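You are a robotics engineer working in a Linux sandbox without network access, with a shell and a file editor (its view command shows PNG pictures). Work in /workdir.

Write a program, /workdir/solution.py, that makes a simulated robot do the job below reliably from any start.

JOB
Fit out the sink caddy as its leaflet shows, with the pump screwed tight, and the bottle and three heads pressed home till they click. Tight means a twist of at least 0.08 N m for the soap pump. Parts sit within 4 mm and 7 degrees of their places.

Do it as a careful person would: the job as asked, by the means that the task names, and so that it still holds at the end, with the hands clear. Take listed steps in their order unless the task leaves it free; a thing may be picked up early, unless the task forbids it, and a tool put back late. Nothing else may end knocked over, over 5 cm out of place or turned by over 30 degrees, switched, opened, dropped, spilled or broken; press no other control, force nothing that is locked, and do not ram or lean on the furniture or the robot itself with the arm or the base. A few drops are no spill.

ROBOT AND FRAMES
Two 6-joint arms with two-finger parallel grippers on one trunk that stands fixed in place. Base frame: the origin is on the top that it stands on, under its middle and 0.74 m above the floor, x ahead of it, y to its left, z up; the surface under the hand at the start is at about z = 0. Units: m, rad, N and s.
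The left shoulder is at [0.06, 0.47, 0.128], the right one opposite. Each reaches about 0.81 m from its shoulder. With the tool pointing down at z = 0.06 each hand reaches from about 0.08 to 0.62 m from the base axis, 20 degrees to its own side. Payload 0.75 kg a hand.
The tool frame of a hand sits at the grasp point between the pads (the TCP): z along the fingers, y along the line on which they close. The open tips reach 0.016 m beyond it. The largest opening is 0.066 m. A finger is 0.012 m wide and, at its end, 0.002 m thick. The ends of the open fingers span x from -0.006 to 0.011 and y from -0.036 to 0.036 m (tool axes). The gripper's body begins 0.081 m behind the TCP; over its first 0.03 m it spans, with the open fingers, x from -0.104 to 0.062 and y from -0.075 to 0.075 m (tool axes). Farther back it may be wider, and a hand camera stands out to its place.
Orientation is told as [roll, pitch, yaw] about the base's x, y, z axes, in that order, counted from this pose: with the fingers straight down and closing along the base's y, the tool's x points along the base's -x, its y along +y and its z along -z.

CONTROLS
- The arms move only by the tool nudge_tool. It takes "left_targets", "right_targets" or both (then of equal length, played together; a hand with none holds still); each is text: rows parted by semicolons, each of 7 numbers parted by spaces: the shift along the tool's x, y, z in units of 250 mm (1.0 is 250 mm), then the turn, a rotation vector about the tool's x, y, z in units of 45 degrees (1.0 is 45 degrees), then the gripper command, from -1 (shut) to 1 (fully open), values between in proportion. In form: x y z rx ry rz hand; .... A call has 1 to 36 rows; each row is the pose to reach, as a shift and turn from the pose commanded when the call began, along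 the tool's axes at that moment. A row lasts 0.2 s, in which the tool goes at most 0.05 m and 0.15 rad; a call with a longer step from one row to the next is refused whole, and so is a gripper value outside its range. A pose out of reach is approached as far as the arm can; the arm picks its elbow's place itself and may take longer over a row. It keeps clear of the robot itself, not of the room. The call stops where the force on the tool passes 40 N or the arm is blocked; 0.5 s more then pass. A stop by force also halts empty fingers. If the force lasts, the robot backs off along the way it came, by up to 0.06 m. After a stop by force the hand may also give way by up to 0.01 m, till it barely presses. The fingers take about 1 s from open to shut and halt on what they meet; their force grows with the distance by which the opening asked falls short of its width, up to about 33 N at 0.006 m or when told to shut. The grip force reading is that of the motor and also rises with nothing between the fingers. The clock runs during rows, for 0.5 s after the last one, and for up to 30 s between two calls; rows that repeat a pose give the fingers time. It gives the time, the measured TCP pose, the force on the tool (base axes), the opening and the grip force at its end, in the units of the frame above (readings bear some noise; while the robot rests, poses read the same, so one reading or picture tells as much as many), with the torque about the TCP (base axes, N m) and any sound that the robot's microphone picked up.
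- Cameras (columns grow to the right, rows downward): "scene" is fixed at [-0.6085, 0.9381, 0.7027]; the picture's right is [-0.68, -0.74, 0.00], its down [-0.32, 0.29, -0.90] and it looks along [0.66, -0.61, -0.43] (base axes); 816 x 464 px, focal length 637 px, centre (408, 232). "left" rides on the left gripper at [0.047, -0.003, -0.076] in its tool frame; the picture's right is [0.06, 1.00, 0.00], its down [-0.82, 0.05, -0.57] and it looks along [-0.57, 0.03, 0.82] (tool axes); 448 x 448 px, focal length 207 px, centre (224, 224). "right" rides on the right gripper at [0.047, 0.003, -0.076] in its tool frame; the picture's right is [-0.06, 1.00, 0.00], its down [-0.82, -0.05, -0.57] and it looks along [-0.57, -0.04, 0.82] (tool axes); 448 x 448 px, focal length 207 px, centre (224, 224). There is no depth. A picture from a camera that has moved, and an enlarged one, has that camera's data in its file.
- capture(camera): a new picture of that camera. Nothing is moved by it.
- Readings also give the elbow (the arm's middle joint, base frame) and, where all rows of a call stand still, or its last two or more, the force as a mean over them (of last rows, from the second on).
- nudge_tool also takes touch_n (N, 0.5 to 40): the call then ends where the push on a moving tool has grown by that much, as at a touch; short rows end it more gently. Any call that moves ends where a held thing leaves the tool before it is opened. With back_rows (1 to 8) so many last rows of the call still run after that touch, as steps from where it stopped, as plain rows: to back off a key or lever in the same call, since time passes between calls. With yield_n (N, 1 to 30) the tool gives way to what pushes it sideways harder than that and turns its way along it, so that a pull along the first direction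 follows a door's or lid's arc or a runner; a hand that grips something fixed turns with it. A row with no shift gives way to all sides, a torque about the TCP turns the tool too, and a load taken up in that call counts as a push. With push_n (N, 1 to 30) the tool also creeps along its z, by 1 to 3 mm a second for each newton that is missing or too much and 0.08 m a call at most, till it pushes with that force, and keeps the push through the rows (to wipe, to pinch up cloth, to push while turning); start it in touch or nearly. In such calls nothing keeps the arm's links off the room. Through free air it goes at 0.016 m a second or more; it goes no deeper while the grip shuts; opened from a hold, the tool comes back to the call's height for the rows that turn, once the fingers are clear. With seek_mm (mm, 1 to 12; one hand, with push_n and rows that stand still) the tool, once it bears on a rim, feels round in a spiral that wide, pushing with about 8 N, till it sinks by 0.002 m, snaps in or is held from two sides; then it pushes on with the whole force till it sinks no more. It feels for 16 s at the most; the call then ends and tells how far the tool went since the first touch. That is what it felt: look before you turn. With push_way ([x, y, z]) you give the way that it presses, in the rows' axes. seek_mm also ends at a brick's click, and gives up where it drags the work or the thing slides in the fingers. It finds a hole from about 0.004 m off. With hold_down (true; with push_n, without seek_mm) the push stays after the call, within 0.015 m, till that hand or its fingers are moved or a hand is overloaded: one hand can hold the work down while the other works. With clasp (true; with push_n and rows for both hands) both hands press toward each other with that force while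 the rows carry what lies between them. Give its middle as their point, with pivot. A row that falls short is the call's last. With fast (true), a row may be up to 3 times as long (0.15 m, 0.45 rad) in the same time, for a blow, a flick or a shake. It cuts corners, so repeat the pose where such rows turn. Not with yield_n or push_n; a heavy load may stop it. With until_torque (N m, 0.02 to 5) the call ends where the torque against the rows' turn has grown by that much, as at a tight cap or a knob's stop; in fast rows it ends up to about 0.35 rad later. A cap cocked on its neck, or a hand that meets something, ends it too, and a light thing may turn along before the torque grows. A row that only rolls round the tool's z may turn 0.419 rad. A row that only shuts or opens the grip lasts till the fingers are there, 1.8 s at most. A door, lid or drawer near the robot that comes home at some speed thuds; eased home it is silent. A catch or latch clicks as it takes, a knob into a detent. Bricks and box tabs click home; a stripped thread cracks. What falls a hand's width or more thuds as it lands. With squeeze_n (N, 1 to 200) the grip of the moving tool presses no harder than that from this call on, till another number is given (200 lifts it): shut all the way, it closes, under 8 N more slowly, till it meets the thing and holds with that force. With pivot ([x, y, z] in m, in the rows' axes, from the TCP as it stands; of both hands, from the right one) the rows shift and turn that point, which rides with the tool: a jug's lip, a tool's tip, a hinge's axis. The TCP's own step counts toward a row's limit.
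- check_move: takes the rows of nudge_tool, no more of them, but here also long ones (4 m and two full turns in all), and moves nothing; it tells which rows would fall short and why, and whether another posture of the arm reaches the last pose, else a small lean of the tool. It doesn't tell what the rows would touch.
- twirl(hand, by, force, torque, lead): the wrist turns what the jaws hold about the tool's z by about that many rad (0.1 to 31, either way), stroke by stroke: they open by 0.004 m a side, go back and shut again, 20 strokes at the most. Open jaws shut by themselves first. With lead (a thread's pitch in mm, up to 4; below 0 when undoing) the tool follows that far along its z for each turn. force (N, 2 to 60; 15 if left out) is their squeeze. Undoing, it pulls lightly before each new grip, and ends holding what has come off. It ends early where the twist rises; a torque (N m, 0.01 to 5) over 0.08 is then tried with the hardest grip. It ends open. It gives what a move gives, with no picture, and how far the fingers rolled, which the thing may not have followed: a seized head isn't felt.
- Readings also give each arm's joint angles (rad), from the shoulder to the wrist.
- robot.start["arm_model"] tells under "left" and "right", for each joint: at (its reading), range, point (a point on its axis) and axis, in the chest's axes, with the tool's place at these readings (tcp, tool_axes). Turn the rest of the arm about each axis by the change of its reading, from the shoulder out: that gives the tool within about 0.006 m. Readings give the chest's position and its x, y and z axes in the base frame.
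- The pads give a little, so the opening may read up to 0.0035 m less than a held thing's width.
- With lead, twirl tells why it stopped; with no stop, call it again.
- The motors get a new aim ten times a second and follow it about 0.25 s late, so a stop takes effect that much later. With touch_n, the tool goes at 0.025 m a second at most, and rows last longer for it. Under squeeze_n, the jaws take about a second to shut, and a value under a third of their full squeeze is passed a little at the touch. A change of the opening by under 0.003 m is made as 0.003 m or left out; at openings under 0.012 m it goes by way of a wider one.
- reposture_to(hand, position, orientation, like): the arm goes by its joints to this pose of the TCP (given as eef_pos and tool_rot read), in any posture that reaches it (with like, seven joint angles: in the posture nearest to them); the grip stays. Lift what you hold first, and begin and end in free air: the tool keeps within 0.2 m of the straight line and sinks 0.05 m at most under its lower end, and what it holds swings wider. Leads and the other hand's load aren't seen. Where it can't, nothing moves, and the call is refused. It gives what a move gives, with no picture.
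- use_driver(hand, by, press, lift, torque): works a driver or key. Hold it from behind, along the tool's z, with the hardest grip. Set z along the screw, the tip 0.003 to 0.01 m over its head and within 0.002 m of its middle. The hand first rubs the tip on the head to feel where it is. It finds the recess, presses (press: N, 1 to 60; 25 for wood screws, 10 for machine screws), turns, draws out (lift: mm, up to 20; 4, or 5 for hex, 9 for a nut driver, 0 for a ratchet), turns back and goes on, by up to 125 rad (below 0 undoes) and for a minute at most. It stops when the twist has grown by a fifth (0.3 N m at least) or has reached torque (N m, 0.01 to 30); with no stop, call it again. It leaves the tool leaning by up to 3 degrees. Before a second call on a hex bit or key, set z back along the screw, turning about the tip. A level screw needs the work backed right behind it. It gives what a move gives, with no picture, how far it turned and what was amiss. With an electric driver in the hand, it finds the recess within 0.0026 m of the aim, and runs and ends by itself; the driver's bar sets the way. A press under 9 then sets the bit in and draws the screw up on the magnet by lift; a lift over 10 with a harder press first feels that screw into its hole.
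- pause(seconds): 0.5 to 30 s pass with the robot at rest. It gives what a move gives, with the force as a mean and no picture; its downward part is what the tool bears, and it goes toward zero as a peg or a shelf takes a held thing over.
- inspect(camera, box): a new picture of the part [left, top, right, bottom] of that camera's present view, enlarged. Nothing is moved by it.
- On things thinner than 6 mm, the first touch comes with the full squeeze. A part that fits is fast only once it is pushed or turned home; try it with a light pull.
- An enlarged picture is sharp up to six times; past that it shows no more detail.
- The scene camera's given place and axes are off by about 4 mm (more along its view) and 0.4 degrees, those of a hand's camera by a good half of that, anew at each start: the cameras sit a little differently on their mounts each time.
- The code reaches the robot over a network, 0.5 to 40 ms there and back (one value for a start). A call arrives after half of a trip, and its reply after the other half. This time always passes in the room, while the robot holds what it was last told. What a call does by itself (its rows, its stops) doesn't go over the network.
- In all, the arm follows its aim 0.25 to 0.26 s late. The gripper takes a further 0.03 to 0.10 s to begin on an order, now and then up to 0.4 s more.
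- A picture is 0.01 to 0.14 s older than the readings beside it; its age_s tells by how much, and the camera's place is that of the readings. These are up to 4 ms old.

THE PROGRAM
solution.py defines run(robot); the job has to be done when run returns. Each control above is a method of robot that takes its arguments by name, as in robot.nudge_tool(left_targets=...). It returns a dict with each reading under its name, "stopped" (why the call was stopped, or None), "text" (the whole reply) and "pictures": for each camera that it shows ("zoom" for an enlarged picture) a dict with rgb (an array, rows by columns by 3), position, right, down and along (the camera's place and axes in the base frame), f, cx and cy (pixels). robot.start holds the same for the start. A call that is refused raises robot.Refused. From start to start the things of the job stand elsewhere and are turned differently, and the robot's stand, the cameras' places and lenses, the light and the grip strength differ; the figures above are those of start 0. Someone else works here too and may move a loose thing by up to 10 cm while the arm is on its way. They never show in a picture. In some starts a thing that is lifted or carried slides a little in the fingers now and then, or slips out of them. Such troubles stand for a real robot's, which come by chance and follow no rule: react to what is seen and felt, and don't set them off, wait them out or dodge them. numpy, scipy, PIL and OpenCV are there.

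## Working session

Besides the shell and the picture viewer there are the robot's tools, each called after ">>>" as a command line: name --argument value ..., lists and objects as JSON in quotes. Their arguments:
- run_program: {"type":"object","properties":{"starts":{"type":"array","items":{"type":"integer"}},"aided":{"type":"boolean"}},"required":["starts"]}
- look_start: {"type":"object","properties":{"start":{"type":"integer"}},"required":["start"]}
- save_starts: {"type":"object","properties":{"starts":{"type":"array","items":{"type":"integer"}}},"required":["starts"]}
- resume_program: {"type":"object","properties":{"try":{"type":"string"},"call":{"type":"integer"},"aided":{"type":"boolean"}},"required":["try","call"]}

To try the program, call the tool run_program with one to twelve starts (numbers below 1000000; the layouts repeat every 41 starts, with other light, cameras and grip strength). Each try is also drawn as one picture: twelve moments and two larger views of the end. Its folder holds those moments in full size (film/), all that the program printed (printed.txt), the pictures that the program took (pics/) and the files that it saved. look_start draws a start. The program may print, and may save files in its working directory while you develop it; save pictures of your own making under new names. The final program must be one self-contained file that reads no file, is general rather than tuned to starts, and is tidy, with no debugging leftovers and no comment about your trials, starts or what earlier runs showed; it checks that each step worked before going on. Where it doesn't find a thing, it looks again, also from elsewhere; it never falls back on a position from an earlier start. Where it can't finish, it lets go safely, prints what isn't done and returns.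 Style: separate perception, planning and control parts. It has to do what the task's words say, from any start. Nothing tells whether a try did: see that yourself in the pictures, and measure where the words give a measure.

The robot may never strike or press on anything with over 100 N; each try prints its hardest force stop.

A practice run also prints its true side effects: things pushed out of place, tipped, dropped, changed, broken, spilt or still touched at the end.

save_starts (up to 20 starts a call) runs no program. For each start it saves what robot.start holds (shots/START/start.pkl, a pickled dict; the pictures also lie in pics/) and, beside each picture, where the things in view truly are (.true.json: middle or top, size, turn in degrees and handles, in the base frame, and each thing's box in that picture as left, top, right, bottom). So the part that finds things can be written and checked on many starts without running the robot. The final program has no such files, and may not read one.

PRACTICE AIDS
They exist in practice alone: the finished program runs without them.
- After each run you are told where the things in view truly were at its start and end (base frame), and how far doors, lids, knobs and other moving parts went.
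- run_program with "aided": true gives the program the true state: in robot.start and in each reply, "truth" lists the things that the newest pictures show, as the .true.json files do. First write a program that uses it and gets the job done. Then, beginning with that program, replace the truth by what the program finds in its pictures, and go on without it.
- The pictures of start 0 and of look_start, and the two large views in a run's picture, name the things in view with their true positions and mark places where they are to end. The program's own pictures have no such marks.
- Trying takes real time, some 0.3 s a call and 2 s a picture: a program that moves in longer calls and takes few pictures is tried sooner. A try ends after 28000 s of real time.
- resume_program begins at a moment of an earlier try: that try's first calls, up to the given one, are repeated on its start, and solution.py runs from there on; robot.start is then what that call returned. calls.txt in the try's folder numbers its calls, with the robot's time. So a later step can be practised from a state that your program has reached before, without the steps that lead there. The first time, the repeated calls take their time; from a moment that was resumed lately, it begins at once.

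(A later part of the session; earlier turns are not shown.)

```bash
cd /workdir && ls && ls dev/src && cat dev/resume.txt && wc -l dev/src/*
```

```text
dev
log.txt
pics
runs
shots
solution.py
start0
00_head.py
10_shapes.py
15_parts.py
20_kinematics.py
30_vision.py
35_calibration.py
40_detection.py
42_hunt.py
45_world.py
50_space.py
55_regrasp.py
70_control.py
80_explore.py
85_skills.py
90_job.py
   305 dev/src/00_head.py
    49 dev/src/10_shapes.py
   193 dev/src/15_parts.py
   162 dev/src/20_kinematics.py
   196 dev/src/30_vision.py
   112 dev/src/35_calibration.py
   202 dev/src/40_detection.py
    92 dev/src/42_hunt.py
   210 dev/src/45_world.py
   211 dev/src/50_space.py
   260 dev/src/55_regrasp.py
   227 dev/src/70_control.py
   169 dev/src/80_explore.py
   481 dev/src/85_skills.py
   200 dev/src/90_job.py
  3069 total
```

```bash
cd /workdir && cat dev/src/85_skills.py
```

```text
# ======================================================================================
# Control: picking up, setting down and fitting
# ======================================================================================

THREAD, PITCH, TIGHT = 4 * np.pi, 3 * MM, 0.14
OTHER_ARM = certainty(1 * MM, 0.15 * DEG)
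SWINGS = (0, -12, 12, -25, 25)
SLIPS = sorted(itertools.product(range(-16, 17, 8), range(-16, 17, 8), SWINGS), key=np.linalg.norm)
DABS = np.array([(0, 0), (0, 0), (0.9, 0), (-0.9, 0), (0, 0.9), (0, -0.9), (1.8, 0), (-1.8, 0)]) * MM


def slipped(x, z, turn):
    """A slide (mm, along the tool's axes) and a turn (degrees) between the pads."""
    return shift(x * MM, 0, (z + 10) * MM) @ spin(1, turn * DEG) @ shift(z=-10 * MM)


def circling(force, turns):
    """Forces for successive rows: steadily downward, with a small part that goes round."""
    angle = np.arange(6 * turns) * 60 * DEG
    sway = min(0.4 * force, 2.0) * np.c_[np.cos(angle), np.sin(angle), 0 * angle]
    return np.vstack([sway, np.zeros((2, 3))]) - force * UP


def upright(tool, axis):
    """The tool at its height and roll, pointing straight down the vertical through this point."""
    return shift(*axis[:2], tool[2, 3]) @ spin(2, np.arctan2(-tool[1, 0], -tool[0, 0])) @ DOWNWARD


class Fitter(Explorer):
    """The skills of the job. Each raises Trouble when what it sees or feels is not as planned."""

    def view_of(self, hand, shape, T):
        outline = apply(T, shape.centre + 1.15 * (shape.points - shape.centre))
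        return [self.rig.close_up(self.rig.station(hand.side), outline)]

    def check(self, guess, name):
        SHOW(name, guess, guess.views, self)  #DEV
        if guess.support < 0.55:
            raise Trouble(f"the {name} is not where it was expected")

    def look_at(self, hand, thing, reach):
        """Refines the pose of a thing that rests on the table or stands in another."""
        views = self.view_of(hand, thing.shape, thing.pose)
        guess = self.world.refine(thing, views, self.blockers(thing), reach)
        self.check(guess, thing.name)
        self.world.put(thing, guess.pose)

    def load_guess(self, hand, T, shift_doubt, turn_doubt):
        """The part in the hand, about at T; it can only slide and turn between the pads. A plate
        lies flat on them, whatever its thin edges seem to show."""
        hold, play = hand.load.hold, 1.0
        if hold.width < 5 * MM:
            slip, play = inverse(hand.tool) @ T @ hold.tool, 0.05
            flat = shift(*slip[:3, 3] * [1, 0, 1]) @ spin(1, np.arctan2(slip[0, 2], slip[2, 2]))
            T = hand.tool @ flat @ inverse(hold.tool)
        prior = certainty((shift_doubt, play * 0.5 * MM, shift_doubt), (play * 1.5 * DEG, turn_doubt, play * 1.5 * DEG),
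                          hand.tool[:3, :3])
        return Guess(hand.load.shape, T, prior, apply(inverse(T) @ hand.tool, 10 * MM * UP))

    def find_load(self, hand, views, poses):
        """The best guess of the part in the hand, fitted from these poses in turn till one agrees well."""
        best = None
        for T in poses:
            if best is None or best.support < 0.75:
                guess = self.load_guess(hand, T, 2 * MM, 4 * DEG)
                fit([guess], views, narrowing(6 * MM), self.blockers(hand.load.part))
                best = guess if best is None or guess.support > best.support + 0.05 else best
        return best

    def look_at_load(self, hand):
        """Checks that the part is still in the hand and finds how it sits there."""
        load, tool = hand.load, hand.tool
        if not hand.holds():
            raise Trouble(f"the {load.part.name} has slipped out of the fingers")
        views = self.view_of(hand, load.part.shape, tool @ load.pose)
        best = self.find_load(hand, views, [raised(tool, -sag * MM) @ slipped(0, 0, turn) @ load.pose
                                            for sag in (0, 7, 14) for turn in SWINGS])
        self.check(best, load.part.name + " in the hand")
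        load.update(inverse(tool) @ best.pose)

    def draw_back(self, hand, tool, distance, upward):
        """Takes the hand to the tool pose and back from there, as far as the arm has room."""
        poses = np.array([hand.arm.backed(tool, share * distance, upward) for share in (0, 0.25, 0.5, 0.75, 1)])
        q, room = hand.arm.solve(poses)
        possible = (room > -0.02) & self.space(hand).fits_arm(q, 0)
        self.rig.slide(hand, *poses[:1 + np.argmin(np.r_[possible[1:], False])])

    def close_in(self, hand, part, stance):
        """Takes the open fingers from the hover to both sides of the part."""
        self.rig.slide(hand, hand.arm.backed(part.pose @ stance.hold.tool, 30 * MM, stance.upward))
        self.look_at(hand, part, 3 * MM)
        self.rig.grip(hand, stance.hold.gap)
        self.ease_in(hand, part.pose @ stance.hold.tool, stance.upward)
        if np.ptp(part.shape.points, axis=0).min() < 6 * MM < stance.hold.width:
            self.touch_down(hand, part.pose @ stance.hold.tool)

    def touch_down(self, hand, tool):
        """Lowers the fingertips from this pose onto what a flat thing lies on, to take it by its edges."""
        for _ in range(2):
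            self.rig.bear(hand, raised(tool, -3.5 * MM), tool[:3, 3], np.tile(-1.5 * UP, (3, 1)))
            LOG("   touch", (hand.tool - tool)[:3, 3] * 1e3, hand.force)  #DEV

    def ease_in(self, hand, tool, upward):
        """Takes the open fingers the last of the way; if they bear on something there, the push is taken off."""
        for distance, rounds in ((18 * MM, 2), (4 * MM, 1), (0, 3)):
            miss = self.rig.ease(hand, hand.arm.backed(tool, distance, upward), rounds, 1 * MM)
        if length(miss) > 2.5 * MM:
            miss = self.rig.ease(hand, tool, 3, 1.5 * MM)
        LOG("   eased in", miss * 1e3, hand.force)  #DEV
        if length(miss) > 5 * MM:
            raise Trouble("the fingers met something on their way in")
        if hand.force[2] > 0.7 * RESISTANCE:
            self.rig.slide(hand, raised(hand.tool, 1.5 * MM))

    def grasp(self, hand, part, hold, T):
        """Shuts the fingers on the part that stands at T."""
        self.rig.pinch(hand, part.kind.soft)
        LOG("   grasp gap", hand.gap)  #DEV
        least = 0.5 * hold.width if part.kind.soft else max(hold.width - 6 * MM, 1 * MM)
        if not least < hand.gap < hold.width + 2 * MM:
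            self.rig.grip(hand, hold.gap)
            raise Trouble(f"the fingers did not get hold of the {part.name}")
        held = inverse(hand.tool) @ T
        held[1, 3] -= apply(held, apply(hold.tool, 10 * MM * UP))[1]
        hand.load = Load(part, hold, held, hand.gap)

    def approach(self, part, stance):
        """Brings a hand's open fingers to both sides of a part; returns the hand."""
        hand = self.rig.hands[stance.side]
        self.go(self.rig.other(hand), PARKED)
        part.pose = stance.place
        self.remap()
        self.go_to(hand, hand.arm.backed(stance.tool, HOVER, stance.upward))
        if part.rider_of is self.world.block:
            self.look_at(hand, part.rider_of, 6 * MM)
        self.look_at(hand, part, 6 * MM)
        self.rig.check_reach(hand, part.pose @ stance.hold.tool)
        self.close_in(hand, part, stance)
        return hand

    def take(self, part, stance):
        hand = self.approach(part, stance)
        self.grasp(hand, part, stance.hold, part.pose)
        part.pose, part.rider_of, part.packed, part.perched = None, None, None, False
        self.remap()
        return hand

    def pick(self, part, stance):
        depth = part.depth
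        hand = self.take(part, stance)
        self.draw_back(hand, raised(hand.tool, depth), 20 * MM, 1)
        self.look_at_load(hand)

    def tool_for(self, hand, place):
        return hand.arm.within_reach(place @ inverse(hand.load.pose), hand.load.part.kind.lip(place), 4 * DEG)

    def let_go(self, hand, stance, carrier, tool):
        """Leaves the part on the carrier (None for the table), centred at this pose of the tool."""
        part = hand.load.part
        part.pose, part.rider_of = tool @ hand.load.pose, carrier
        self.withdraw(hand, stance, tool)

    def withdraw(self, hand, stance, tool):
        """Opens the fingers as wide as there is room, centres them at the tool pose and draws them back."""
        hand.load = None
        gap, wide = stance.hold.gap, min(stance.hold.gap + 12 * MM, OPEN)
        roomy = self.space(hand).with_gap(wide).fits_hand(hand.q[None], 4 * MM)[0]
        self.rig.grip(hand, wide if roomy else gap)
        self.rig.ease(hand, tool, 2, 2 * MM)
        self.draw_back(hand, tool, HOVER, stance.upward)
        self.rig.grip(hand, OPEN)
        self.remap()

    def set_down(self, hand, stance):
        part = hand.load.part
        self.go_to(hand, hand.arm.backed(self.tool_for(hand, raised(stance.place, 8 * MM)), 20 * MM, 1))
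        self.look_at_load(hand)
        for height, rounds in ((6 * MM, 1), (2 * MM, 2), (-1.5 * MM, 1)):
            self.rig.ease(hand, self.tool_for(hand, raised(stance.place, height)), rounds)
        LOG("   set down", hand.force)  #DEV
        self.let_go(hand, stance, None, hand.tool)
        part.pose = stance.place
        self.look_at(hand, part, 6 * MM)

    def put_away(self, hand):
        """Lowers the load onto open table, however it hangs in the fingers, and lets go."""
        drop = max(apply(hand.load.pose, hand.load.part.shape.points)[:, 2].max(), 17 * MM)
        tools = np.array([shift(*spot[:2], drop + 2 * MM) @ spin(2, yaw * DEG) @ DOWNWARD
                          for spot in open_spots(self.terrain) for yaw in (0, 90, -90)]).reshape(-1, 4, 4)
        q, room = hand.arm.solve(raised(tools, 40 * MM))
        good = (np.minimum(room, hand.arm.solve(tools)[1]) > 0.1) & self.space(hand).allows(q, 15 * MM)
        if not good.any():
            raise Trouble(f"there is no room for the {hand.load.part.name}")
        self.go(hand, q[np.argmax(good)])
        with suppress(Trouble):
            self.rig.slide(hand, tools[np.argmax(good)], touch_n=5)
        self.go(hand, hand.q)
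        hand.load.part.last, hand.load = hand.tool[:3, 3], None
        self.rig.grip(hand, OPEN)
        self.draw_back(hand, hand.tool, HOVER, 1)

    def take_over(self, hand, part, hold, T):
        """Closes in on a part that the other hand holds about at T, and grips it."""
        for distance, reach in ((HOVER, 5 * MM), (30 * MM, 3 * MM)):
            self.rig.slide(hand, hand.arm.backed(T @ hold.tool, distance, 0))
            views = self.view_of(hand, part.shape, T)
            guess = Guess(part.shape, T, certainty(reach / 2, 1.5 * DEG))
            fit([guess], views, narrowing(reach), self.blockers(part))
            self.check(guess, part.name + " in the other hand")
            T = guess.pose
        self.rig.grip(hand, hold.gap)
        self.ease_in(hand, T @ hold.tool, 0)
        self.grasp(hand, part, hold, T)

    def hand_over(self, giver, giving, taking):
        part, taker = giver.load.part, self.rig.other(giver)
        self.go(taker, PARKED)
        self.go_to(giver, self.tool_for(giver, giving.place))
        self.look_at_load(giver)
        T = giver.tool @ giver.load.pose
        self.go_to(taker, taker.arm.backed(T @ taking.hold.tool, 2 * HOVER, 0))
        try:
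            self.take_over(taker, part, taking.hold, T)
        except Trouble:
            self.draw_back(taker, taker.tool, 1.5 * HOVER, 0)
            raise
        self.withdraw(giver, giving, giver.tool)
        self.draw_back(giver, giver.tool, HOVER / 2, 0)
        self.look_at_load(taker)
        self.go(giver, PARKED)

    def watch(self, hand, part, tools):
        """Takes the other hand to where it sees the part's seat, clear of this one at these tool poses."""
        watcher = self.rig.other(hand)
        points = apply(self.world.seat_of(part), ring(part.entry + 6 * MM, 0.03, count=12))
        centres, radii = arm_balls(hand.arm, np.vstack([hand.q, hand.arm.solve(np.array(tools))[0]]))
        space = Space(watcher.arm, self.terrain, (centres.reshape(-1, 3), np.tile(radii, len(centres)) + 0.025))
        blockers = Solids.joined([POLE.solids, arm_solids(hand.arm, hand.q, hand.gap), *self.blockers()])
        self.go(watcher, best_view(space, watcher.q, points, blockers, (hand.tool @ hand.arm.mount)[:3, 3]))

    def site_views(self, hand, part, T):
        """Both hand cameras' views of the caddy and of the part, which is about at T. If the caddy
        has shifted, the model follows it."""
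        caddy = self.world.caddy
        site = np.vstack([apply(place, part.shape.points) for place in (T, self.world.seat_of(part))])
        targets = np.vstack([site + 12 * MM, site - 12 * MM]), apply(caddy.pose, CADDY.points * 1.1)
        stations = [self.rig.station(h.side) for h in (hand, self.rig.other(hand))]
        views = [self.rig.close_up(station, points) for station in stations for points in targets]
        guess = refit(CADDY, caddy.pose, views[1::2], self.blockers(caddy), 9 * MM, {stations[1]: OTHER_ARM})
        self.check(guess, caddy.name)
        self.world.put(caddy, guess.pose)
        return views

    def fit_site(self, views, part, guess, reach):
        """Fits the part's guess, its parent and the caddy at once, as the first camera's arm reckons them."""
        parent, caddy = part.parent, self.world.caddy
        level = certainty((reach, reach, 0.7 * MM), (0.15 * DEG, 0.15 * DEG, 7 * reach))
        guesses = {caddy: Guess(CADDY, caddy.pose, level)}
        if parent is not caddy:
            guesses[parent] = Guess(parent.shape, parent.pose, certainty((reach / 2, reach / 2, 1 * MM), 2 * DEG))
        guesses[part] = guess
        fit(list(guesses.values()), views, narrowing(reach), self.blockers(*guesses), {views[-1].station: OTHER_ARM})
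        for thing, fitted in guesses.items():
            self.check(fitted, thing.name)
        self.world.put(caddy, levelled(guesses[caddy].pose))
        if parent is not caddy:
            self.world.put(parent, guesses[parent].pose)

    def over_seat(self, hand, place):
        """The posture that holds the load a little above its entry, aside from whatever stands close."""
        steps = [spin(2, heading * DEG)[:3, 0] * aside * MM for aside in (0, 4, 8, 12) for heading in range(0, 360, 45)]
        tools = [self.tool_for(hand, shift(*step) @ raised(place, hand.load.part.entry + 15 * MM)) for step in steps]
        q, room = hand.arm.solve(np.array(tools))
        free = sum(self.space(hand).allows(q, margin) & (room > -0.02) for margin in (4 * MM, 7 * MM))
        return q[np.argmax(free)]

    def offer(self, hand, stance):
        """Brings the held part to just over its seat; returns its pose when seated."""
        load, part = hand.load, hand.load.part
        variant = inverse(self.world.seat_of(part)) @ stance.place
        self.go(hand, self.over_seat(hand, stance.place))
        self.look_at_load(hand)
        self.watch(hand, part, [stance.tool, hand.arm.backed(stance.tool, HOVER, stance.upward)])
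        views = self.site_views(hand, part, hand.tool @ load.pose)
        poses = [load.pose] + [slipped(*slip) @ inverse(load.hold.tool) for slip in SLIPS]
        guess = self.load_guess(hand, self.find_load(hand, views, hand.tool @ poses).pose, 1.5 * MM, 3 * DEG)
        self.fit_site(views, part, guess, 4 * MM)
        load.update(inverse(hand.tool) @ guess.pose)
        return self.world.seat_of(part) @ variant

    def height_over(self, hand, place):
        return (hand.tool @ hand.load.pose)[2, 3] - place[2, 3]

    def astray(self, hand, place):
        """How far to the side of its place the mouth of the held part is."""
        lip = hand.load.part.kind.lip
        return (lip(hand.tool @ hand.load.pose) - lip(place)) * [1, 1, 0]

    def bear_on(self, hand, place, lead, forces):
        """Bears on the mouth of the held part, aimed at the place from lead below where it is. The
        aim gives way where the caddy guides the part; elsewhere it is steered back to the middle."""
        load, part = hand.load, hand.load.part
        height, aside = self.height_over(hand, place), self.astray(hand, place)
        if part.guided:
            load.trim = aside / 2 * (height < part.entry - 4 * MM)
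        else:
            load.trim = np.clip(load.trim - aside / 2, -3 * MM, 3 * MM)
        there = shift(*load.trim) @ raised(place, height - lead)
        clicks = self.rig.clicks
        self.rig.bear(hand, self.tool_for(hand, there), part.kind.lip(there), forces)
        load.clicked |= self.rig.clicks > clicks and self.height_over(hand, place) < 4 * MM
        LOG("   bear", round(-forces[-1][2], 1), (part.kind.lip(hand.tool @ load.pose) - part.kind.lip(place)) * 1e3, hand.force, hand.gap)  #DEV

    def back_out(self, hand, place):
        part = hand.load.part
        self.rig.slide(hand, self.tool_for(hand, raised(place, part.entry + 15 * MM)), speed=0.04)
        part.rider_of = None
        raise Stuck(f"the {part.name} does not go in")

    def enter(self, hand, place, rim):
        """Dabs the held part at its opening, whose rim it meets at this height, till it is in."""
        self.rig.ease(hand, self.tool_for(hand, raised(place, rim + 8 * MM)))
        for aim in (place @ shift(*dab) for dab in DABS):
            for height, rounds in ((4 * MM, 5), (0, 1), (-3 * MM, 1)):
                self.rig.ease(hand, self.tool_for(hand, raised(aim, rim + height)), rounds)
                LOG("   at", round(height * 1e3, 1), ((hand.tool @ hand.load.pose)[:3, 3] - place[:3, 3]) * 1e3, hand.force)  #DEV
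            for progress in (-np.inf, 0.7 * MM, 1.5 * MM):
                if progress < rim - self.height_over(hand, place) < 2.5 * MM:
                    self.bear_on(hand, aim, 1.5 * MM, circling(2.5, 2))
            if self.height_over(hand, place) < rim - 2.5 * MM:
                return
        self.back_out(hand, place)

    def sink(self, hand, place):
        """Lets the held part down with a light, circling push till it stops, or strays as it does
        when it turns in the fingers; returns its height."""
        part, height, force, stalls = hand.load.part, self.height_over(hand, place), 2.0, 0
        while stalls < (3 if height > (7 if part.fastening else 2) * MM else 1) and height > -4 * MM and force < 13:
            sliding = force == 2 and 20 * MM < height < part.entry - 5 * MM
            lead = np.clip(height - 18 * MM, 2 * MM, 7 * MM) if sliding else 1.5 * MM
            self.bear_on(hand, place, lead, circling(force, 1 if sliding else 2))
            sunk, height = height - self.height_over(hand, place), self.height_over(hand, place)
            if part.guided and length(self.astray(hand, place)) > 5 * MM:
                break
            if sunk > 0.8 * MM:
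                force, stalls = max(force - sunk / (2 * MM), 2.0), 0
            else:
                force, stalls = force + 1.5, stalls + (hand.force[2] > 3)
        return height

    def press(self, hand, place):
        """Pushes on the held part, harder and harder, till it clicks."""
        load, force = hand.load, 10
        with suppress(Trouble):
            while not load.clicked and force < 50 and hand.force[2] < 35 and self.height_over(hand, place) > -4 * MM:
                self.bear_on(hand, place, 0, np.array([-force * UP] * 4))
                force += 4
        load.part.fast |= load.clicked

    def push_home(self, hand, place):
        """Takes the held part, which has entered, to its seat."""
        part = hand.load.part
        part.rider_of = part.parent
        if self.sink(hand, place) > 11 * MM and not part.fast:
            self.back_out(hand, place)
        if part.fastening == "click":
            self.press(hand, place)

    def release(self, hand, stance, place):
        """Takes the push off the held part, which is about at the place, and lets go of it there."""
        part = hand.load.part
        if part.kind.soft:
            self.rig.ease(hand, self.tool_for(hand, raised(place, 0.5 * MM)), 4, 0.8 * MM)
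        else:
            self.bear_on(hand, place, 0, np.array([-0.5 * UP] * 3))
        SNAP(self, hand, "down")  #DEV
        self.let_go(hand, stance, part.parent, self.tool_for(hand, raised(place, self.height_over(hand, place))))

    def let_settle(self, hand, stance, place):
        """Centres the held part and slackens the grip, so that its thread meets the mate under its own weight."""
        self.rig.ease(hand, self.tool_for(hand, raised(place, self.height_over(hand, place))), 3, 1 * MM)
        LOG("   settle", ((hand.tool @ hand.load.pose)[:3, 3] - place[:3, 3]) * 1e3, hand.force)  #DEV
        part, tool = hand.load.part, hand.tool
        for gap in hand.gap + np.array([-3, 0.2]) * MM:
            self.rig.grip(hand, gap)
        self.let_go(hand, stance, part.parent, tool)

    def insert(self, hand, stance):
        """Puts the held part into its seat."""
        part = hand.load.part
        place = self.offer(hand, stance)
        for rim in part.rims:
            self.enter(hand, place, rim)
        if part.fastening == "screw":
            self.let_settle(hand, stance, place)
        else:
            self.push_home(hand, place)
            self.release(hand, stance, place)

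    def reseat(self, part, stance):
        """Lifts a part that stands in its parent a little, which frees it if it is jammed and lets
        a latch take again, and pushes it home. Returns the hand."""
        place = self.world.nearest_seat(part, stance.place)
        hand = self.take(part, stance)
        if part.fast:
            place = hand.tool @ hand.load.pose
        part.rider_of, height = part.parent, self.height_over(hand, place)
        for lifted_to in np.clip(part.entry - 5 * MM, height, height + np.array([4, 8]) * MM):
            self.rig.ease(hand, self.tool_for(hand, raised(place, lifted_to)), 2, 1 * MM)
        LOG("   lifted", round(self.height_over(hand, place) * 1e3, 1), hand.force)  #DEV
        self.push_home(hand, place)
        self.release(hand, stance, place)
        return hand

    def push(self, part, stance):
        """Presses on a part with the fingertips. Returns the hand."""
        hand = self.approach(part, stance)
        place, part.pose = part.pose, None
        hand.load = Load(part, stance.hold, inverse(stance.hold.tool), hand.gap)
        self.remap()
        self.press(hand, place)
        hand.load, part.pose = None, place
        self.draw_back(hand, hand.tool, HOVER, stance.upward)
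        self.rig.grip(hand, OPEN)
        self.remap()
        return hand

    def turn(self, hand, axis, angle):
        """Turns the hand about the upright axis, bearing down lightly. Returns the twist that it meets."""
        T = upright(hand.tool, axis)
        self.rig.bear(hand, T, T[:3, 3], np.tile(-6 * UP, (int(angle / 0.13) + 3, 1)), hand.arm.sign * angle)
        LOG("   turn", round(angle, 2), hand.tool[:3, 3] * 1e3, hand.force, round(hand.torque[2], 2))  #DEV
        return hand.torque[2]

    def stroke(self, hand, part, axis, end):
        """Turns the gripped part till the wrist's roll is at the end, the part is tight or the
        fingers slip off it. Returns the angle."""
        start, sign = hand.q[5], hand.arm.sign
        twist = [self.turn(hand, axis, angle) for angle in (0, 0, 0.15)][-1]
        while not part.fast and sign * (end - hand.q[5]) > 0.3 and length(hand.tool[:2, 3] - axis[:2]) < 4 * MM:
            before, twist = twist, self.turn(hand, axis, 0.3)
            part.fast = (before + twist) / 2 > TIGHT
        return sign * (hand.q[5] - start)

    def screw(self, part, stance, route):
        """Turns the part down its thread, stroke by stroke, in a grip that slips before the thread
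        can strip. Returns the hand."""
        hand = self.approach(part, stance)
        axis, turned = (part.pose @ stance.hold.tool)[:3, 3], 0.0
        start, end = route.roll_span(hand.side, hand.q)[::int(hand.arm.sign)]
        while not part.fast and turned < 1.5 * THREAD:
            self.rig.grip(hand, stance.hold.gap)
            self.rig.follow(hand, densely([hand.q, np.r_[hand.q[:5], start]], 0.02))
            height = stance.tool[2, 3] - PITCH * min(turned, THREAD) / (2 * np.pi)
            self.rig.ease(hand, upright(raised(hand.tool, height - hand.tool[2, 3]), axis), 3, 1 * MM)
            self.rig.grip(hand, 0, 18 if turned < THREAD + 1 else 26)
            turned += max(self.stroke(hand, part, axis, end), 0.5)
        self.withdraw(hand, stance, upright(hand.tool, axis))
        return hand

    def verify(self, hand, part):
        """Finds out how a part stands in or on its parent."""
        views = self.site_views(hand, part, part.pose)
        guess = self.world.find_over_seat(part, views, self.blockers(part))
        guess = Guess(part.shape, guess.pose, certainty(2 * MM, 3 * DEG))
        self.fit_site(views, part, guess, 4 * MM)
        self.world.put(part, guess.pose)
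        self.remap()
        LOG("   misfit", np.array(self.world.misfit(part)) / [MM, MM, DEG])  #DEV

    def examine(self, part):
        """Takes both hands to where they see a part that stands in its parent, and verifies it."""
        near, far = sorted(self.hands, key=lambda hand: length(hand.arm.shoulder - part.pose[:3, 3]))
        for hand in self.hands:
            self.go(hand, PARKED)
        self.watch(far, part, [far.tool])
        with suppress(Trouble):
            self.watch(near, part, [near.tool])
        self.verify(near, part)
```

```bash
cd /workdir && cat dev/src/90_job.py && cat dev/src/70_control.py
```

```text
# ======================================================================================
# The job
# ======================================================================================

ATTEMPTS = 10
ATTEMPTS = 6  #DEV


class Job(Fitter):
    """Takes the parts in the leaflet's order, checks each and copes with what goes wrong."""

    def __init__(self, robot):
        super().__init__(robot)
        self.shunned, self.step, self.moved, self.unheard = {}, None, set(), 0

    def route(self, part, *layouts):
        """The planner for a part among the other things as they stand now, or as in the layouts."""
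        terrain = self.terrain_with(*layouts or [self.world.layout(part)])
        spaces = {hand.side: Space(hand.arm, terrain, arm_balls(self.rig.other(hand).arm, PARKED))
                  for hand in self.hands}
        seat = self.world.planned(part)[part.parent] @ part.seat if layouts else self.world.seat_of(part)
        return Route(spaces, part, seat, self.shunned)

    def attempt(self, purpose, stance):
        """Notes the step that is being tried, so that another is preferred if it fails."""
        self.step = (purpose, stance.side, stance.hold)
        LOG("  ", purpose, stance.side, "lean", round(np.degrees(np.arccos(min(1, -stance.tool[2, 2])))), "up", stance.upward, "cost", round(stance.cost, 2), stance.tool[:3, 3] * 1e3)  #DEV
        return stance

    def in_the_way(self, part):
        """The part that has to be moved now so that this one can be picked up in its turn, if any."""
        layout = {**self.world.layout(part), **self.world.planned(part)}
        if not self.route(part, layout).blocked():
            return None
        near = [other for other in self.world.loose() if length(other.pose[:3, 3] - part.pose[:3, 3]) < 0.2]
        return next((other for other in sorted(near, key=lambda other: other is not part)
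                     if other not in self.moved and not self.route(other, self.world.layout(other)).blocked()
                     and (other is part or not self.route(part, {**layout, other: None}).blocked())), None)

    def move_aside(self, part):
        """Sets a part, in a hand or on the table, down where it will be free in its turn."""
        later = self.route(part, self.world.layout(part), self.world.planned(part))
        if part.pose is not None:
            now = self.route(part, self.world.layout(part))
            index = later.aside(now.options, now.starts.cost[0] + now.penalty("pick", now.options))[0]
            self.pick(part, self.attempt("pick", now.starts.stance(0, index)))
        hand = self.carrier()
        self.set_down(hand, self.attempt("table", later.aside([(hand.side, hand.load.hold)], np.zeros(1))[1]))

    def make_room(self, part):
        """Sees to it that this part and all later ones can be picked up."""
        if self.carrier() and self.carrier().load.part is not part:
            self.move_aside(self.carrier().load.part)
        for other in map(self.in_the_way, [] if self.carrier() else self.world.loose()):
            if other:
                self.moved.add(other)
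                self.move_aside(other)

    def bring(self, part):
        """Takes the part, by as many changes of grip as it needs, into its seat. Returns the hand."""
        for _ in range(12):
            hand = self.carrier()
            if hand is None:
                self.pick(part, self.attempt("pick", self.route(part).from_rest()))
                checkpoint(self, "picked")  #DEV
                continue
            purpose, stance = self.route(part).from_hand(hand.side, hand.load.hold)
            if purpose == "seat":
                self.insert(hand, self.attempt(purpose, stance))
                return hand
            if purpose == "table":
                self.set_down(hand, self.attempt(purpose, stance))
            else:
                self.hand_over(hand, self.attempt(purpose, stance[0]), stance[1])
        raise Trouble(f"the {part.name} did not get to its place")

    def revisit(self, skill, part, holds):
        """Uses a skill on a part that stands in its parent, if a hand can get at it, and looks at the result."""
        stance = self.route(part).in_place(skill.__name__, holds)
        if stance:
            hand = skill(part, self.attempt(skill.__name__, stance))
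            with suppress(Trouble):
                self.watch(hand, part, [hand.tool])
            self.verify(hand, part)

    def secure(self, part):
        """Presses home what has a latch, in the grip and then with the fingertips, till every latch
        up to this part has been heard to take, or has borne the hardest push twice and sits low."""
        due = self.world.latching(part)
        owed = lambda: len(due) - (self.rig.clicks - self.rig.pops + self.unheard)
        for other in 2 * due[:2]:
            for skill, holds in ((self.reseat, other.kind.holds), (self.push, other.kind.pushes)):
                if owed() > 0:
                    self.revisit(skill, other, holds)
        if part in due:
            part.fast = owed() <= 0 or self.world.misfit(part)[0] < 2 * MM
        self.unheard += owed() - sum(not other.fast for other in due)

    def fit_part(self, part):
        """One try at fitting a part; it counts as fitted once it is seen to sit right."""
        self.make_room(part)
        if part.pose is None and not self.carrier():
            raise Trouble(f"the {part.name} was not found")
        if part.rider_of is part.parent:
            self.examine(part)
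            if part.kind.soft and self.world.misfit(part)[0] > 15 * MM:
                part.rider_of, part.perched = None, True
        if part.rider_of is not part.parent:
            self.verify(self.bring(part), part)
        elif not self.world.sits_right(part) and not self.world.ready_to_fasten(part):
            self.revisit(self.reseat, part, part.kind.holds)
        checkpoint(self, "released")  #DEV
        if part.fastening == "screw" and self.world.ready_to_fasten(part) and not self.world.sits_right(part):
            self.secure(part)
            route, part.fast = self.route(part), False
            self.verify(self.screw(part, self.attempt("turn", route.for_turning()), route), part)
        if self.world.ready_to_fasten(part) or not part.fastening:
            self.secure(part)
        part.fitted = self.world.sits_right(part)

    def retreat(self):
        """Lets go of all that is not safely held and takes both hands out of the way."""
        for hand in self.hands:
            if hand.load and hand.load.part.rider_of:
                hand.load.part.pose, hand.load = hand.tool @ hand.load.pose, None
            if hand.load and not hand.holds():
                hand.load.part.last, hand.load = hand.tool[:3, 3], None
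            if not hand.load:
                self.rig.grip(hand, min(hand.gap + 10 * MM, OPEN))
        for hand in sorted(self.hands, key=lambda hand: -hand.tool[2, 3]):
            with suppress(Trouble):
                self.draw_back(hand, hand.tool, np.clip(0.17 - hand.tool[2, 3], 0.04, HOVER), 1)
            self.go(hand, PARKED)
            if not hand.load:
                self.rig.grip(hand, OPEN)

    def empty_hands(self):
        for hand in self.hands:
            if hand.load:
                self.put_away(hand)
                self.go(hand, PARKED)

    def prepare(self):
        self.rise()
        self.take_stock(self.get_bearings())

    def finish(self, part):
        self.shunned, lost_track, carried = {}, False, None
        for _ in range(ATTEMPTS):
            self.step = None
            try:
                if lost_track:
                    self.retreat()
                    if self.carrier() and self.carrier().load is carried:
                        self.empty_hands()
                    carried = self.carrier() and self.carrier().load
                    self.take_stock(self.overviews())
                    lost_track = False
                checkpoint(self, part.name)  #DEV
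                self.fit_part(part)
                if part.fitted:
                    return
                raise Stuck(f"the {part.name} does not sit right yet")
            except SETBACKS as trouble:
                print(f"Trying again: {trouble}.")
                LOG("TROUBLE", self.rig.robot.n, trouble, "" if isinstance(trouble, Trouble) else __import__("traceback").format_exc())  #DEV
                lost_track = not isinstance(trouble, Stuck)
                self.rig.doubt_aims()
                penalty = 3.0 if isinstance(trouble, OutOfReach) else 0.5
                self.shunned[self.step] = self.shunned.get(self.step, 0.0) + penalty
        raise Trouble(f"the {part.name} could not be fitted")

    def undone(self):
        return [part for part in self.world.parts if not part.fitted]

    def work(self):
        try:
            self.prepare()
            for _ in range(3):
                if self.undone():
                    for part in self.undone():
                        self.finish(part)
                    self.retreat()
                    self.world.review(self.overviews() + self.close_looks())
                    self.remap()
        except SETBACKS as trouble:
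            print(f"Giving up: {trouble}.")
        for step in (self.retreat, self.empty_hands):
            with suppress(*SETBACKS):
                step()
        undone = [part.name for part in self.undone()]
        undone += ["a latch that was not heard to click"] * (self.unheard > 0)
        print("Not done: " + ", ".join(undone) + "." if undone else "All parts are fitted.")


def run(robot):
    cv2.setNumThreads(1)
    Job(robot).work()


# ======================================================================================
# Control: the two arms, their grippers and the cameras
# ======================================================================================

DEADBAND = np.array([0.8, 0.8, 1, 2, 2, 4]) * 1e-3
STIFFNESS = np.array([50, 285, 265, 25, 55, 15])
RESISTANCE = 10.0


@dataclass
class Load:
    """A part in a hand: the hold by which it was taken, its pose in the tool frame, the opening at
    which it was taken, the sideways correction of the aim while it is pushed and whether it has
    been heard to click in this grip."""
    part: Thing
    hold: Hold
    pose: np.ndarray
    gap: float
    trim: np.ndarray = 0.0
    clicked: bool = False

    @cached_property
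    def shape(self):
        """The part's shape in the grip, where foam is as narrow as the fingers stand."""
        shape, across = self.part.shape, np.abs(self.hold.tool[:3, 1])
        return shape.scaled(1 - across * (1 - self.gap / self.hold.width)) if self.part.kind.soft else shape

    def update(self, pose):
        """Notes how the part sits in the fingers; if it has swung far, it is now in another hold."""
        self.pose = pose
        if angle_between(pose[2, :3], self.hold.tool[:3, 2]) > 10 * DEG:
            LOG("   swung", round(angle_between(pose[2, :3], self.hold.tool[:3, 2]) / DEG))  #DEV
            self.hold = Hold(inverse(pose), self.hold.width)


class Hand:
    """One arm with its gripper: its last readings and what it was last told (aim, as joint
    angles). adrift means that the robot has changed that command by itself."""

    def __init__(self, side, start):
        self.side, self.arm = side, Kinematics(side, start)
        self.opening = 1.0
        self.load = None
        self.aim = None
        self.adrift = False
        self.read(start)

    def read(self, reply):
        self.q = self.arm.joints(reply, self.side)
        self.gap = reply[self.side + "_finger_gap"]
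        self.torque = np.array(reply[self.side + "_wrist_torque"])
        self.force = np.array(reply.get(self.side + "_mean force", reply[self.side + "_wrist_force"]))

    @property
    def tool(self):
        return self.arm.tool(self.q)

    def holds(self):
        """Whether the fingers still stand about as they did when they took their load."""
        return self.load is not None and self.gap > 0.6 * self.load.gap


class Rig:
    """The robot's controls in terms of joint paths, true poses and views. clicks counts the
    latches that were heard to take, and pops those that were heard to let go."""

    def __init__(self, robot):
        self.robot = robot
        self.hands = {side: Hand(side, robot.start) for side in SIDES}
        self.pictures = {name: (p["f"], np.array([p["cx"], p["cy"]]), np.array(p["rgb"].shape[1::-1]))
                         for name, p in robot.start["pictures"].items()}
        self.scene_pose = camera_pose(robot.start["pictures"]["scene"])
        self.clicks = self.pops = 0

    def other(self, hand):
        return self.hands[SIDES[1 - SIDES.index(hand.side)]]

    def call(self, control, **arguments):
        try:
            reply = getattr(self.robot, control)(**arguments)
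        except self.robot.Refused as refusal:
            raise Trouble(f"{control} was refused: {refusal}") from None
        if "left_eef_pos" in reply:
            for hand in self.hands.values():
                hand.read(reply)
        heard = str(reply.get("heard"))
        self.clicks += heard.count("snap") + heard.count("click")
        self.pops += heard.count("pop")
        return reply

    def doubt_aims(self):
        """After a stop the robot may have changed the command of either arm."""
        for hand in self.hands.values():
            hand.adrift = True

    def set_aim(self, hand, q):
        """Makes the arm's command known exactly by stating it anew."""
        T = hand.arm.told_tool(q)
        R = (T @ DOWNWARD)[:3, :3]
        angles = [np.arctan2(R[2, 1], R[2, 2]), -np.arcsin(R[2, 0]), np.arctan2(R[1, 0], R[0, 0])]
        self.call("reposture_to", hand=hand.side, position=T[:3, 3].tolist(),
                  orientation=[float(a) for a in angles], like=np.insert(q, 2, 0).tolist())
        hand.aim, hand.adrift = q, False

    def rows(self, hand, aims):
        """The rows for as many of the aims (joint angles) as one call can take."""
        steps = inverse(hand.arm.told_tool(hand.aim)) @ hand.arm.told_tool(aims[:36])
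        turns = np.array([vector_of(T[:3, :3]) for T in steps])
        count = 1 + np.argmax(np.r_[length(turns[:-1]) > 2.4, True])
        return [" ".join(f"{value:.6f}" for value in (*(T[:3, 3] / 0.25), *(turn / (45 * DEG)), hand.opening))
                for T, turn in zip(steps[:count], turns)]

    def send(self, hand, aims, **options):
        """Plays one row for each of the aims; returns the last reply."""
        while len(aims):
            rows = self.rows(hand, aims)
            reply = self.call("nudge_tool", **{hand.side + "_targets": "; ".join(rows)}, **options)
            if reply["stopped"] or any("out of reach" in key for key in reply):
                hand.aim, hand.adrift = hand.q, True
                raise Trouble(reply["stopped"] or "the arm fell short of a pose")
            hand.aim, aims = aims[len(rows) - 1], aims[len(rows):]
        MOVE(hand, reply)  #DEV
        return reply

    def check_reach(self, hand, T):
        q = hand.arm.reach(T[None], hand.q, 1.2)[0]
        rows = self.rows(hand, np.linspace(hand.aim, q - hand.arm.droop(q)[0], 8)[1:])
        if "fall short" in self.call("check_move", **{hand.side + "_targets": "; ".join(rows)})["text"]:
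            raise OutOfReach("the arm cannot go all the way to the part")

    def grip(self, hand, gap, squeeze=200):
        hand.opening = 2 * gap / OPEN - 1
        self.send(hand, hand.aim[None], squeeze_n=squeeze)

    def pinch(self, hand, soft):
        """Shuts the fingers: hard, or lightly and with time for foam to give."""
        for _ in range(6 if soft else 1):
            gap = hand.gap
            self.grip(hand, 0, 8 if soft else 200)
            if abs(gap - hand.gap) < 0.5 * MM:
                break

    def slide(self, hand, *poses, speed=0.08, **options):
        """Takes the tool straight to each of the poses in turn."""
        way = []
        for start, end in zip((hand.tool, *poses), poses):
            twist = twist_between(start, end)
            shares = np.linspace(0, 1, int(length(twist[:3]) / (4 * MM) + length(twist[3:]) / 0.03) + 2)
            way += [nudged(start, share * twist) for share in shares]
        self.follow(hand, hand.arm.reach(np.array(way), hand.q), speed, **options)

    def ease(self, hand, T, rounds=1, tolerance=0.6 * MM):
        """Corrects the command by the joints' misses, allowing for their friction, till the
        tool is at T or something resists. Returns the tool's miss."""
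        q = hand.arm.reach(T[None], hand.q)[0]
        sag, lag = hand.arm.droop(q)
        for _ in range(rounds):
            away, miss = hand.tool[:3, 3] - T[:3, 3], q - hand.q
            distance = length(away)
            if distance < tolerance and np.abs(miss).max() < 0.012 or hand.force @ unit(away) > RESISTANCE:
                break
            leaning = np.clip((hand.aim - hand.q + sag) / lag, -1, 1)
            change = (np.abs(miss) > DEADBAND) * (miss + 0.8 * lag * (np.sign(miss) - leaning))
            count = int(distance / (6 * MM) + np.abs(miss).max() / 0.05) + 3
            self.send(hand, np.linspace(hand.aim, hand.aim + change, count)[1:])
        return hand.tool[:3, 3] - T[:3, 3]

    def bear(self, hand, T, point, forces, roll=0.0):
        """Aims the tool at T and, one row each, bears on the point with the forces (N), while
        the wrist rolls on by so much."""
        q = hand.arm.reach(T[None], hand.q)[0]
        sag, lag = hand.arm.droop(q)
        J = hand.arm.jacobian(q, point)
        sinking = np.clip(np.linalg.solve(J, [0, 0, -1, 0, 0, 0]), -1, 1)
        aims = q - sag + 0.6 * lag * sinking + forces @ J[:3] / STIFFNESS
        aims[:, 5] += np.linspace(0, roll, len(aims))
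        ramp = np.linspace(hand.aim, aims[0], int(np.abs(aims[0] - hand.aim).max() / 0.03) + 1, endpoint=False)[1:]
        self.send(hand, np.vstack([ramp, aims]))

    def follow(self, hand, path, speed=0.22, rest=1, **options):
        """Goes along a dense path of joint angles, easing in and out."""
        sag, lag = hand.arm.droop(path)
        ahead = np.zeros_like(path)
        for k in range(1, len(path)):
            ahead[k] = np.clip(ahead[k - 1] + (path[k] - path[k - 1]) / 0.01, -1, 1)
        aims = densely([hand.aim, *(path - sag + 0.8 * lag * ahead)[1:]], 0.05)
        tools = hand.arm.told_tool(aims)
        turns = length(np.diff(tools[:, :3, :3], axis=0).reshape(-1, 9)) / np.sqrt(2)
        rows = np.r_[0, np.cumsum(np.maximum.reduce([
            length(np.diff(tools[:, :3, 3], axis=0)) / (0.2 * speed), turns / min(0.135, 1.2 * speed),
            np.abs(np.diff(aims, axis=0)).max(1) / 0.2]) + 1e-9)]
        count = int(rows[-1]) + 3
        pace = np.minimum(np.minimum(np.arange(count), np.arange(count)[::-1]) * 0.4 + 0.3, 1.0)
        while pace.sum() < rows[-1]:
            pace = np.insert(pace, count // 2, 1.0)
        at = np.r_[np.cumsum(pace) / pace.sum(), np.ones(rest)] * rows[-1]
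        return self.send(hand, np.stack([np.interp(at, rows, column) for column in aims.T], -1), **options)

    def station(self, camera):
        station = Station(camera, {s: h.q for s, h in self.hands.items()}, {s: h.gap for s, h in self.hands.items()})
        self.locate(station)
        return station

    def locate(self, station):
        """Works out from the present calibration where the station's camera and the robot were."""
        arms = {side: hand.arm for side, hand in self.hands.items()}
        arm = arms.get(station.camera)
        station.pose = arm.tool(station.joints[station.camera]) @ arm.mount if arm else self.scene_pose
        station.robot = Solids.joined([POLE.solids] + [
            arm_solids(arms[side], station.joints[side], station.gaps[side]) for side in SIDES])

    def picture(self, station, box=None):
        if box is None:
            return View(station, self.call("capture", camera=station.camera)["pictures"][station.camera])
        return View(station, self.call("inspect", camera=station.camera, box=[int(b) for b in box])["pictures"]["zoom"])

    def close_up(self, station, points):
        """An enlarged picture that holds the points, as far as the camera sees them."""
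        focal, centre, size = self.pictures[station.camera]
        local = apply(inverse(station.pose), points)
        pixels = np.clip(centre + focal * local[:, :2] / np.maximum(local[:, 2:], 0.01), 0, size)
        low, high = pixels.min(0), pixels.max(0)
        span = size * np.clip(np.max((high - low + 10) / size), 1 / 6, 1)
        corner = np.clip((low + high - span) / 2, 0, size - span)
        return self.picture(station, np.r_[corner, corner + span])
```

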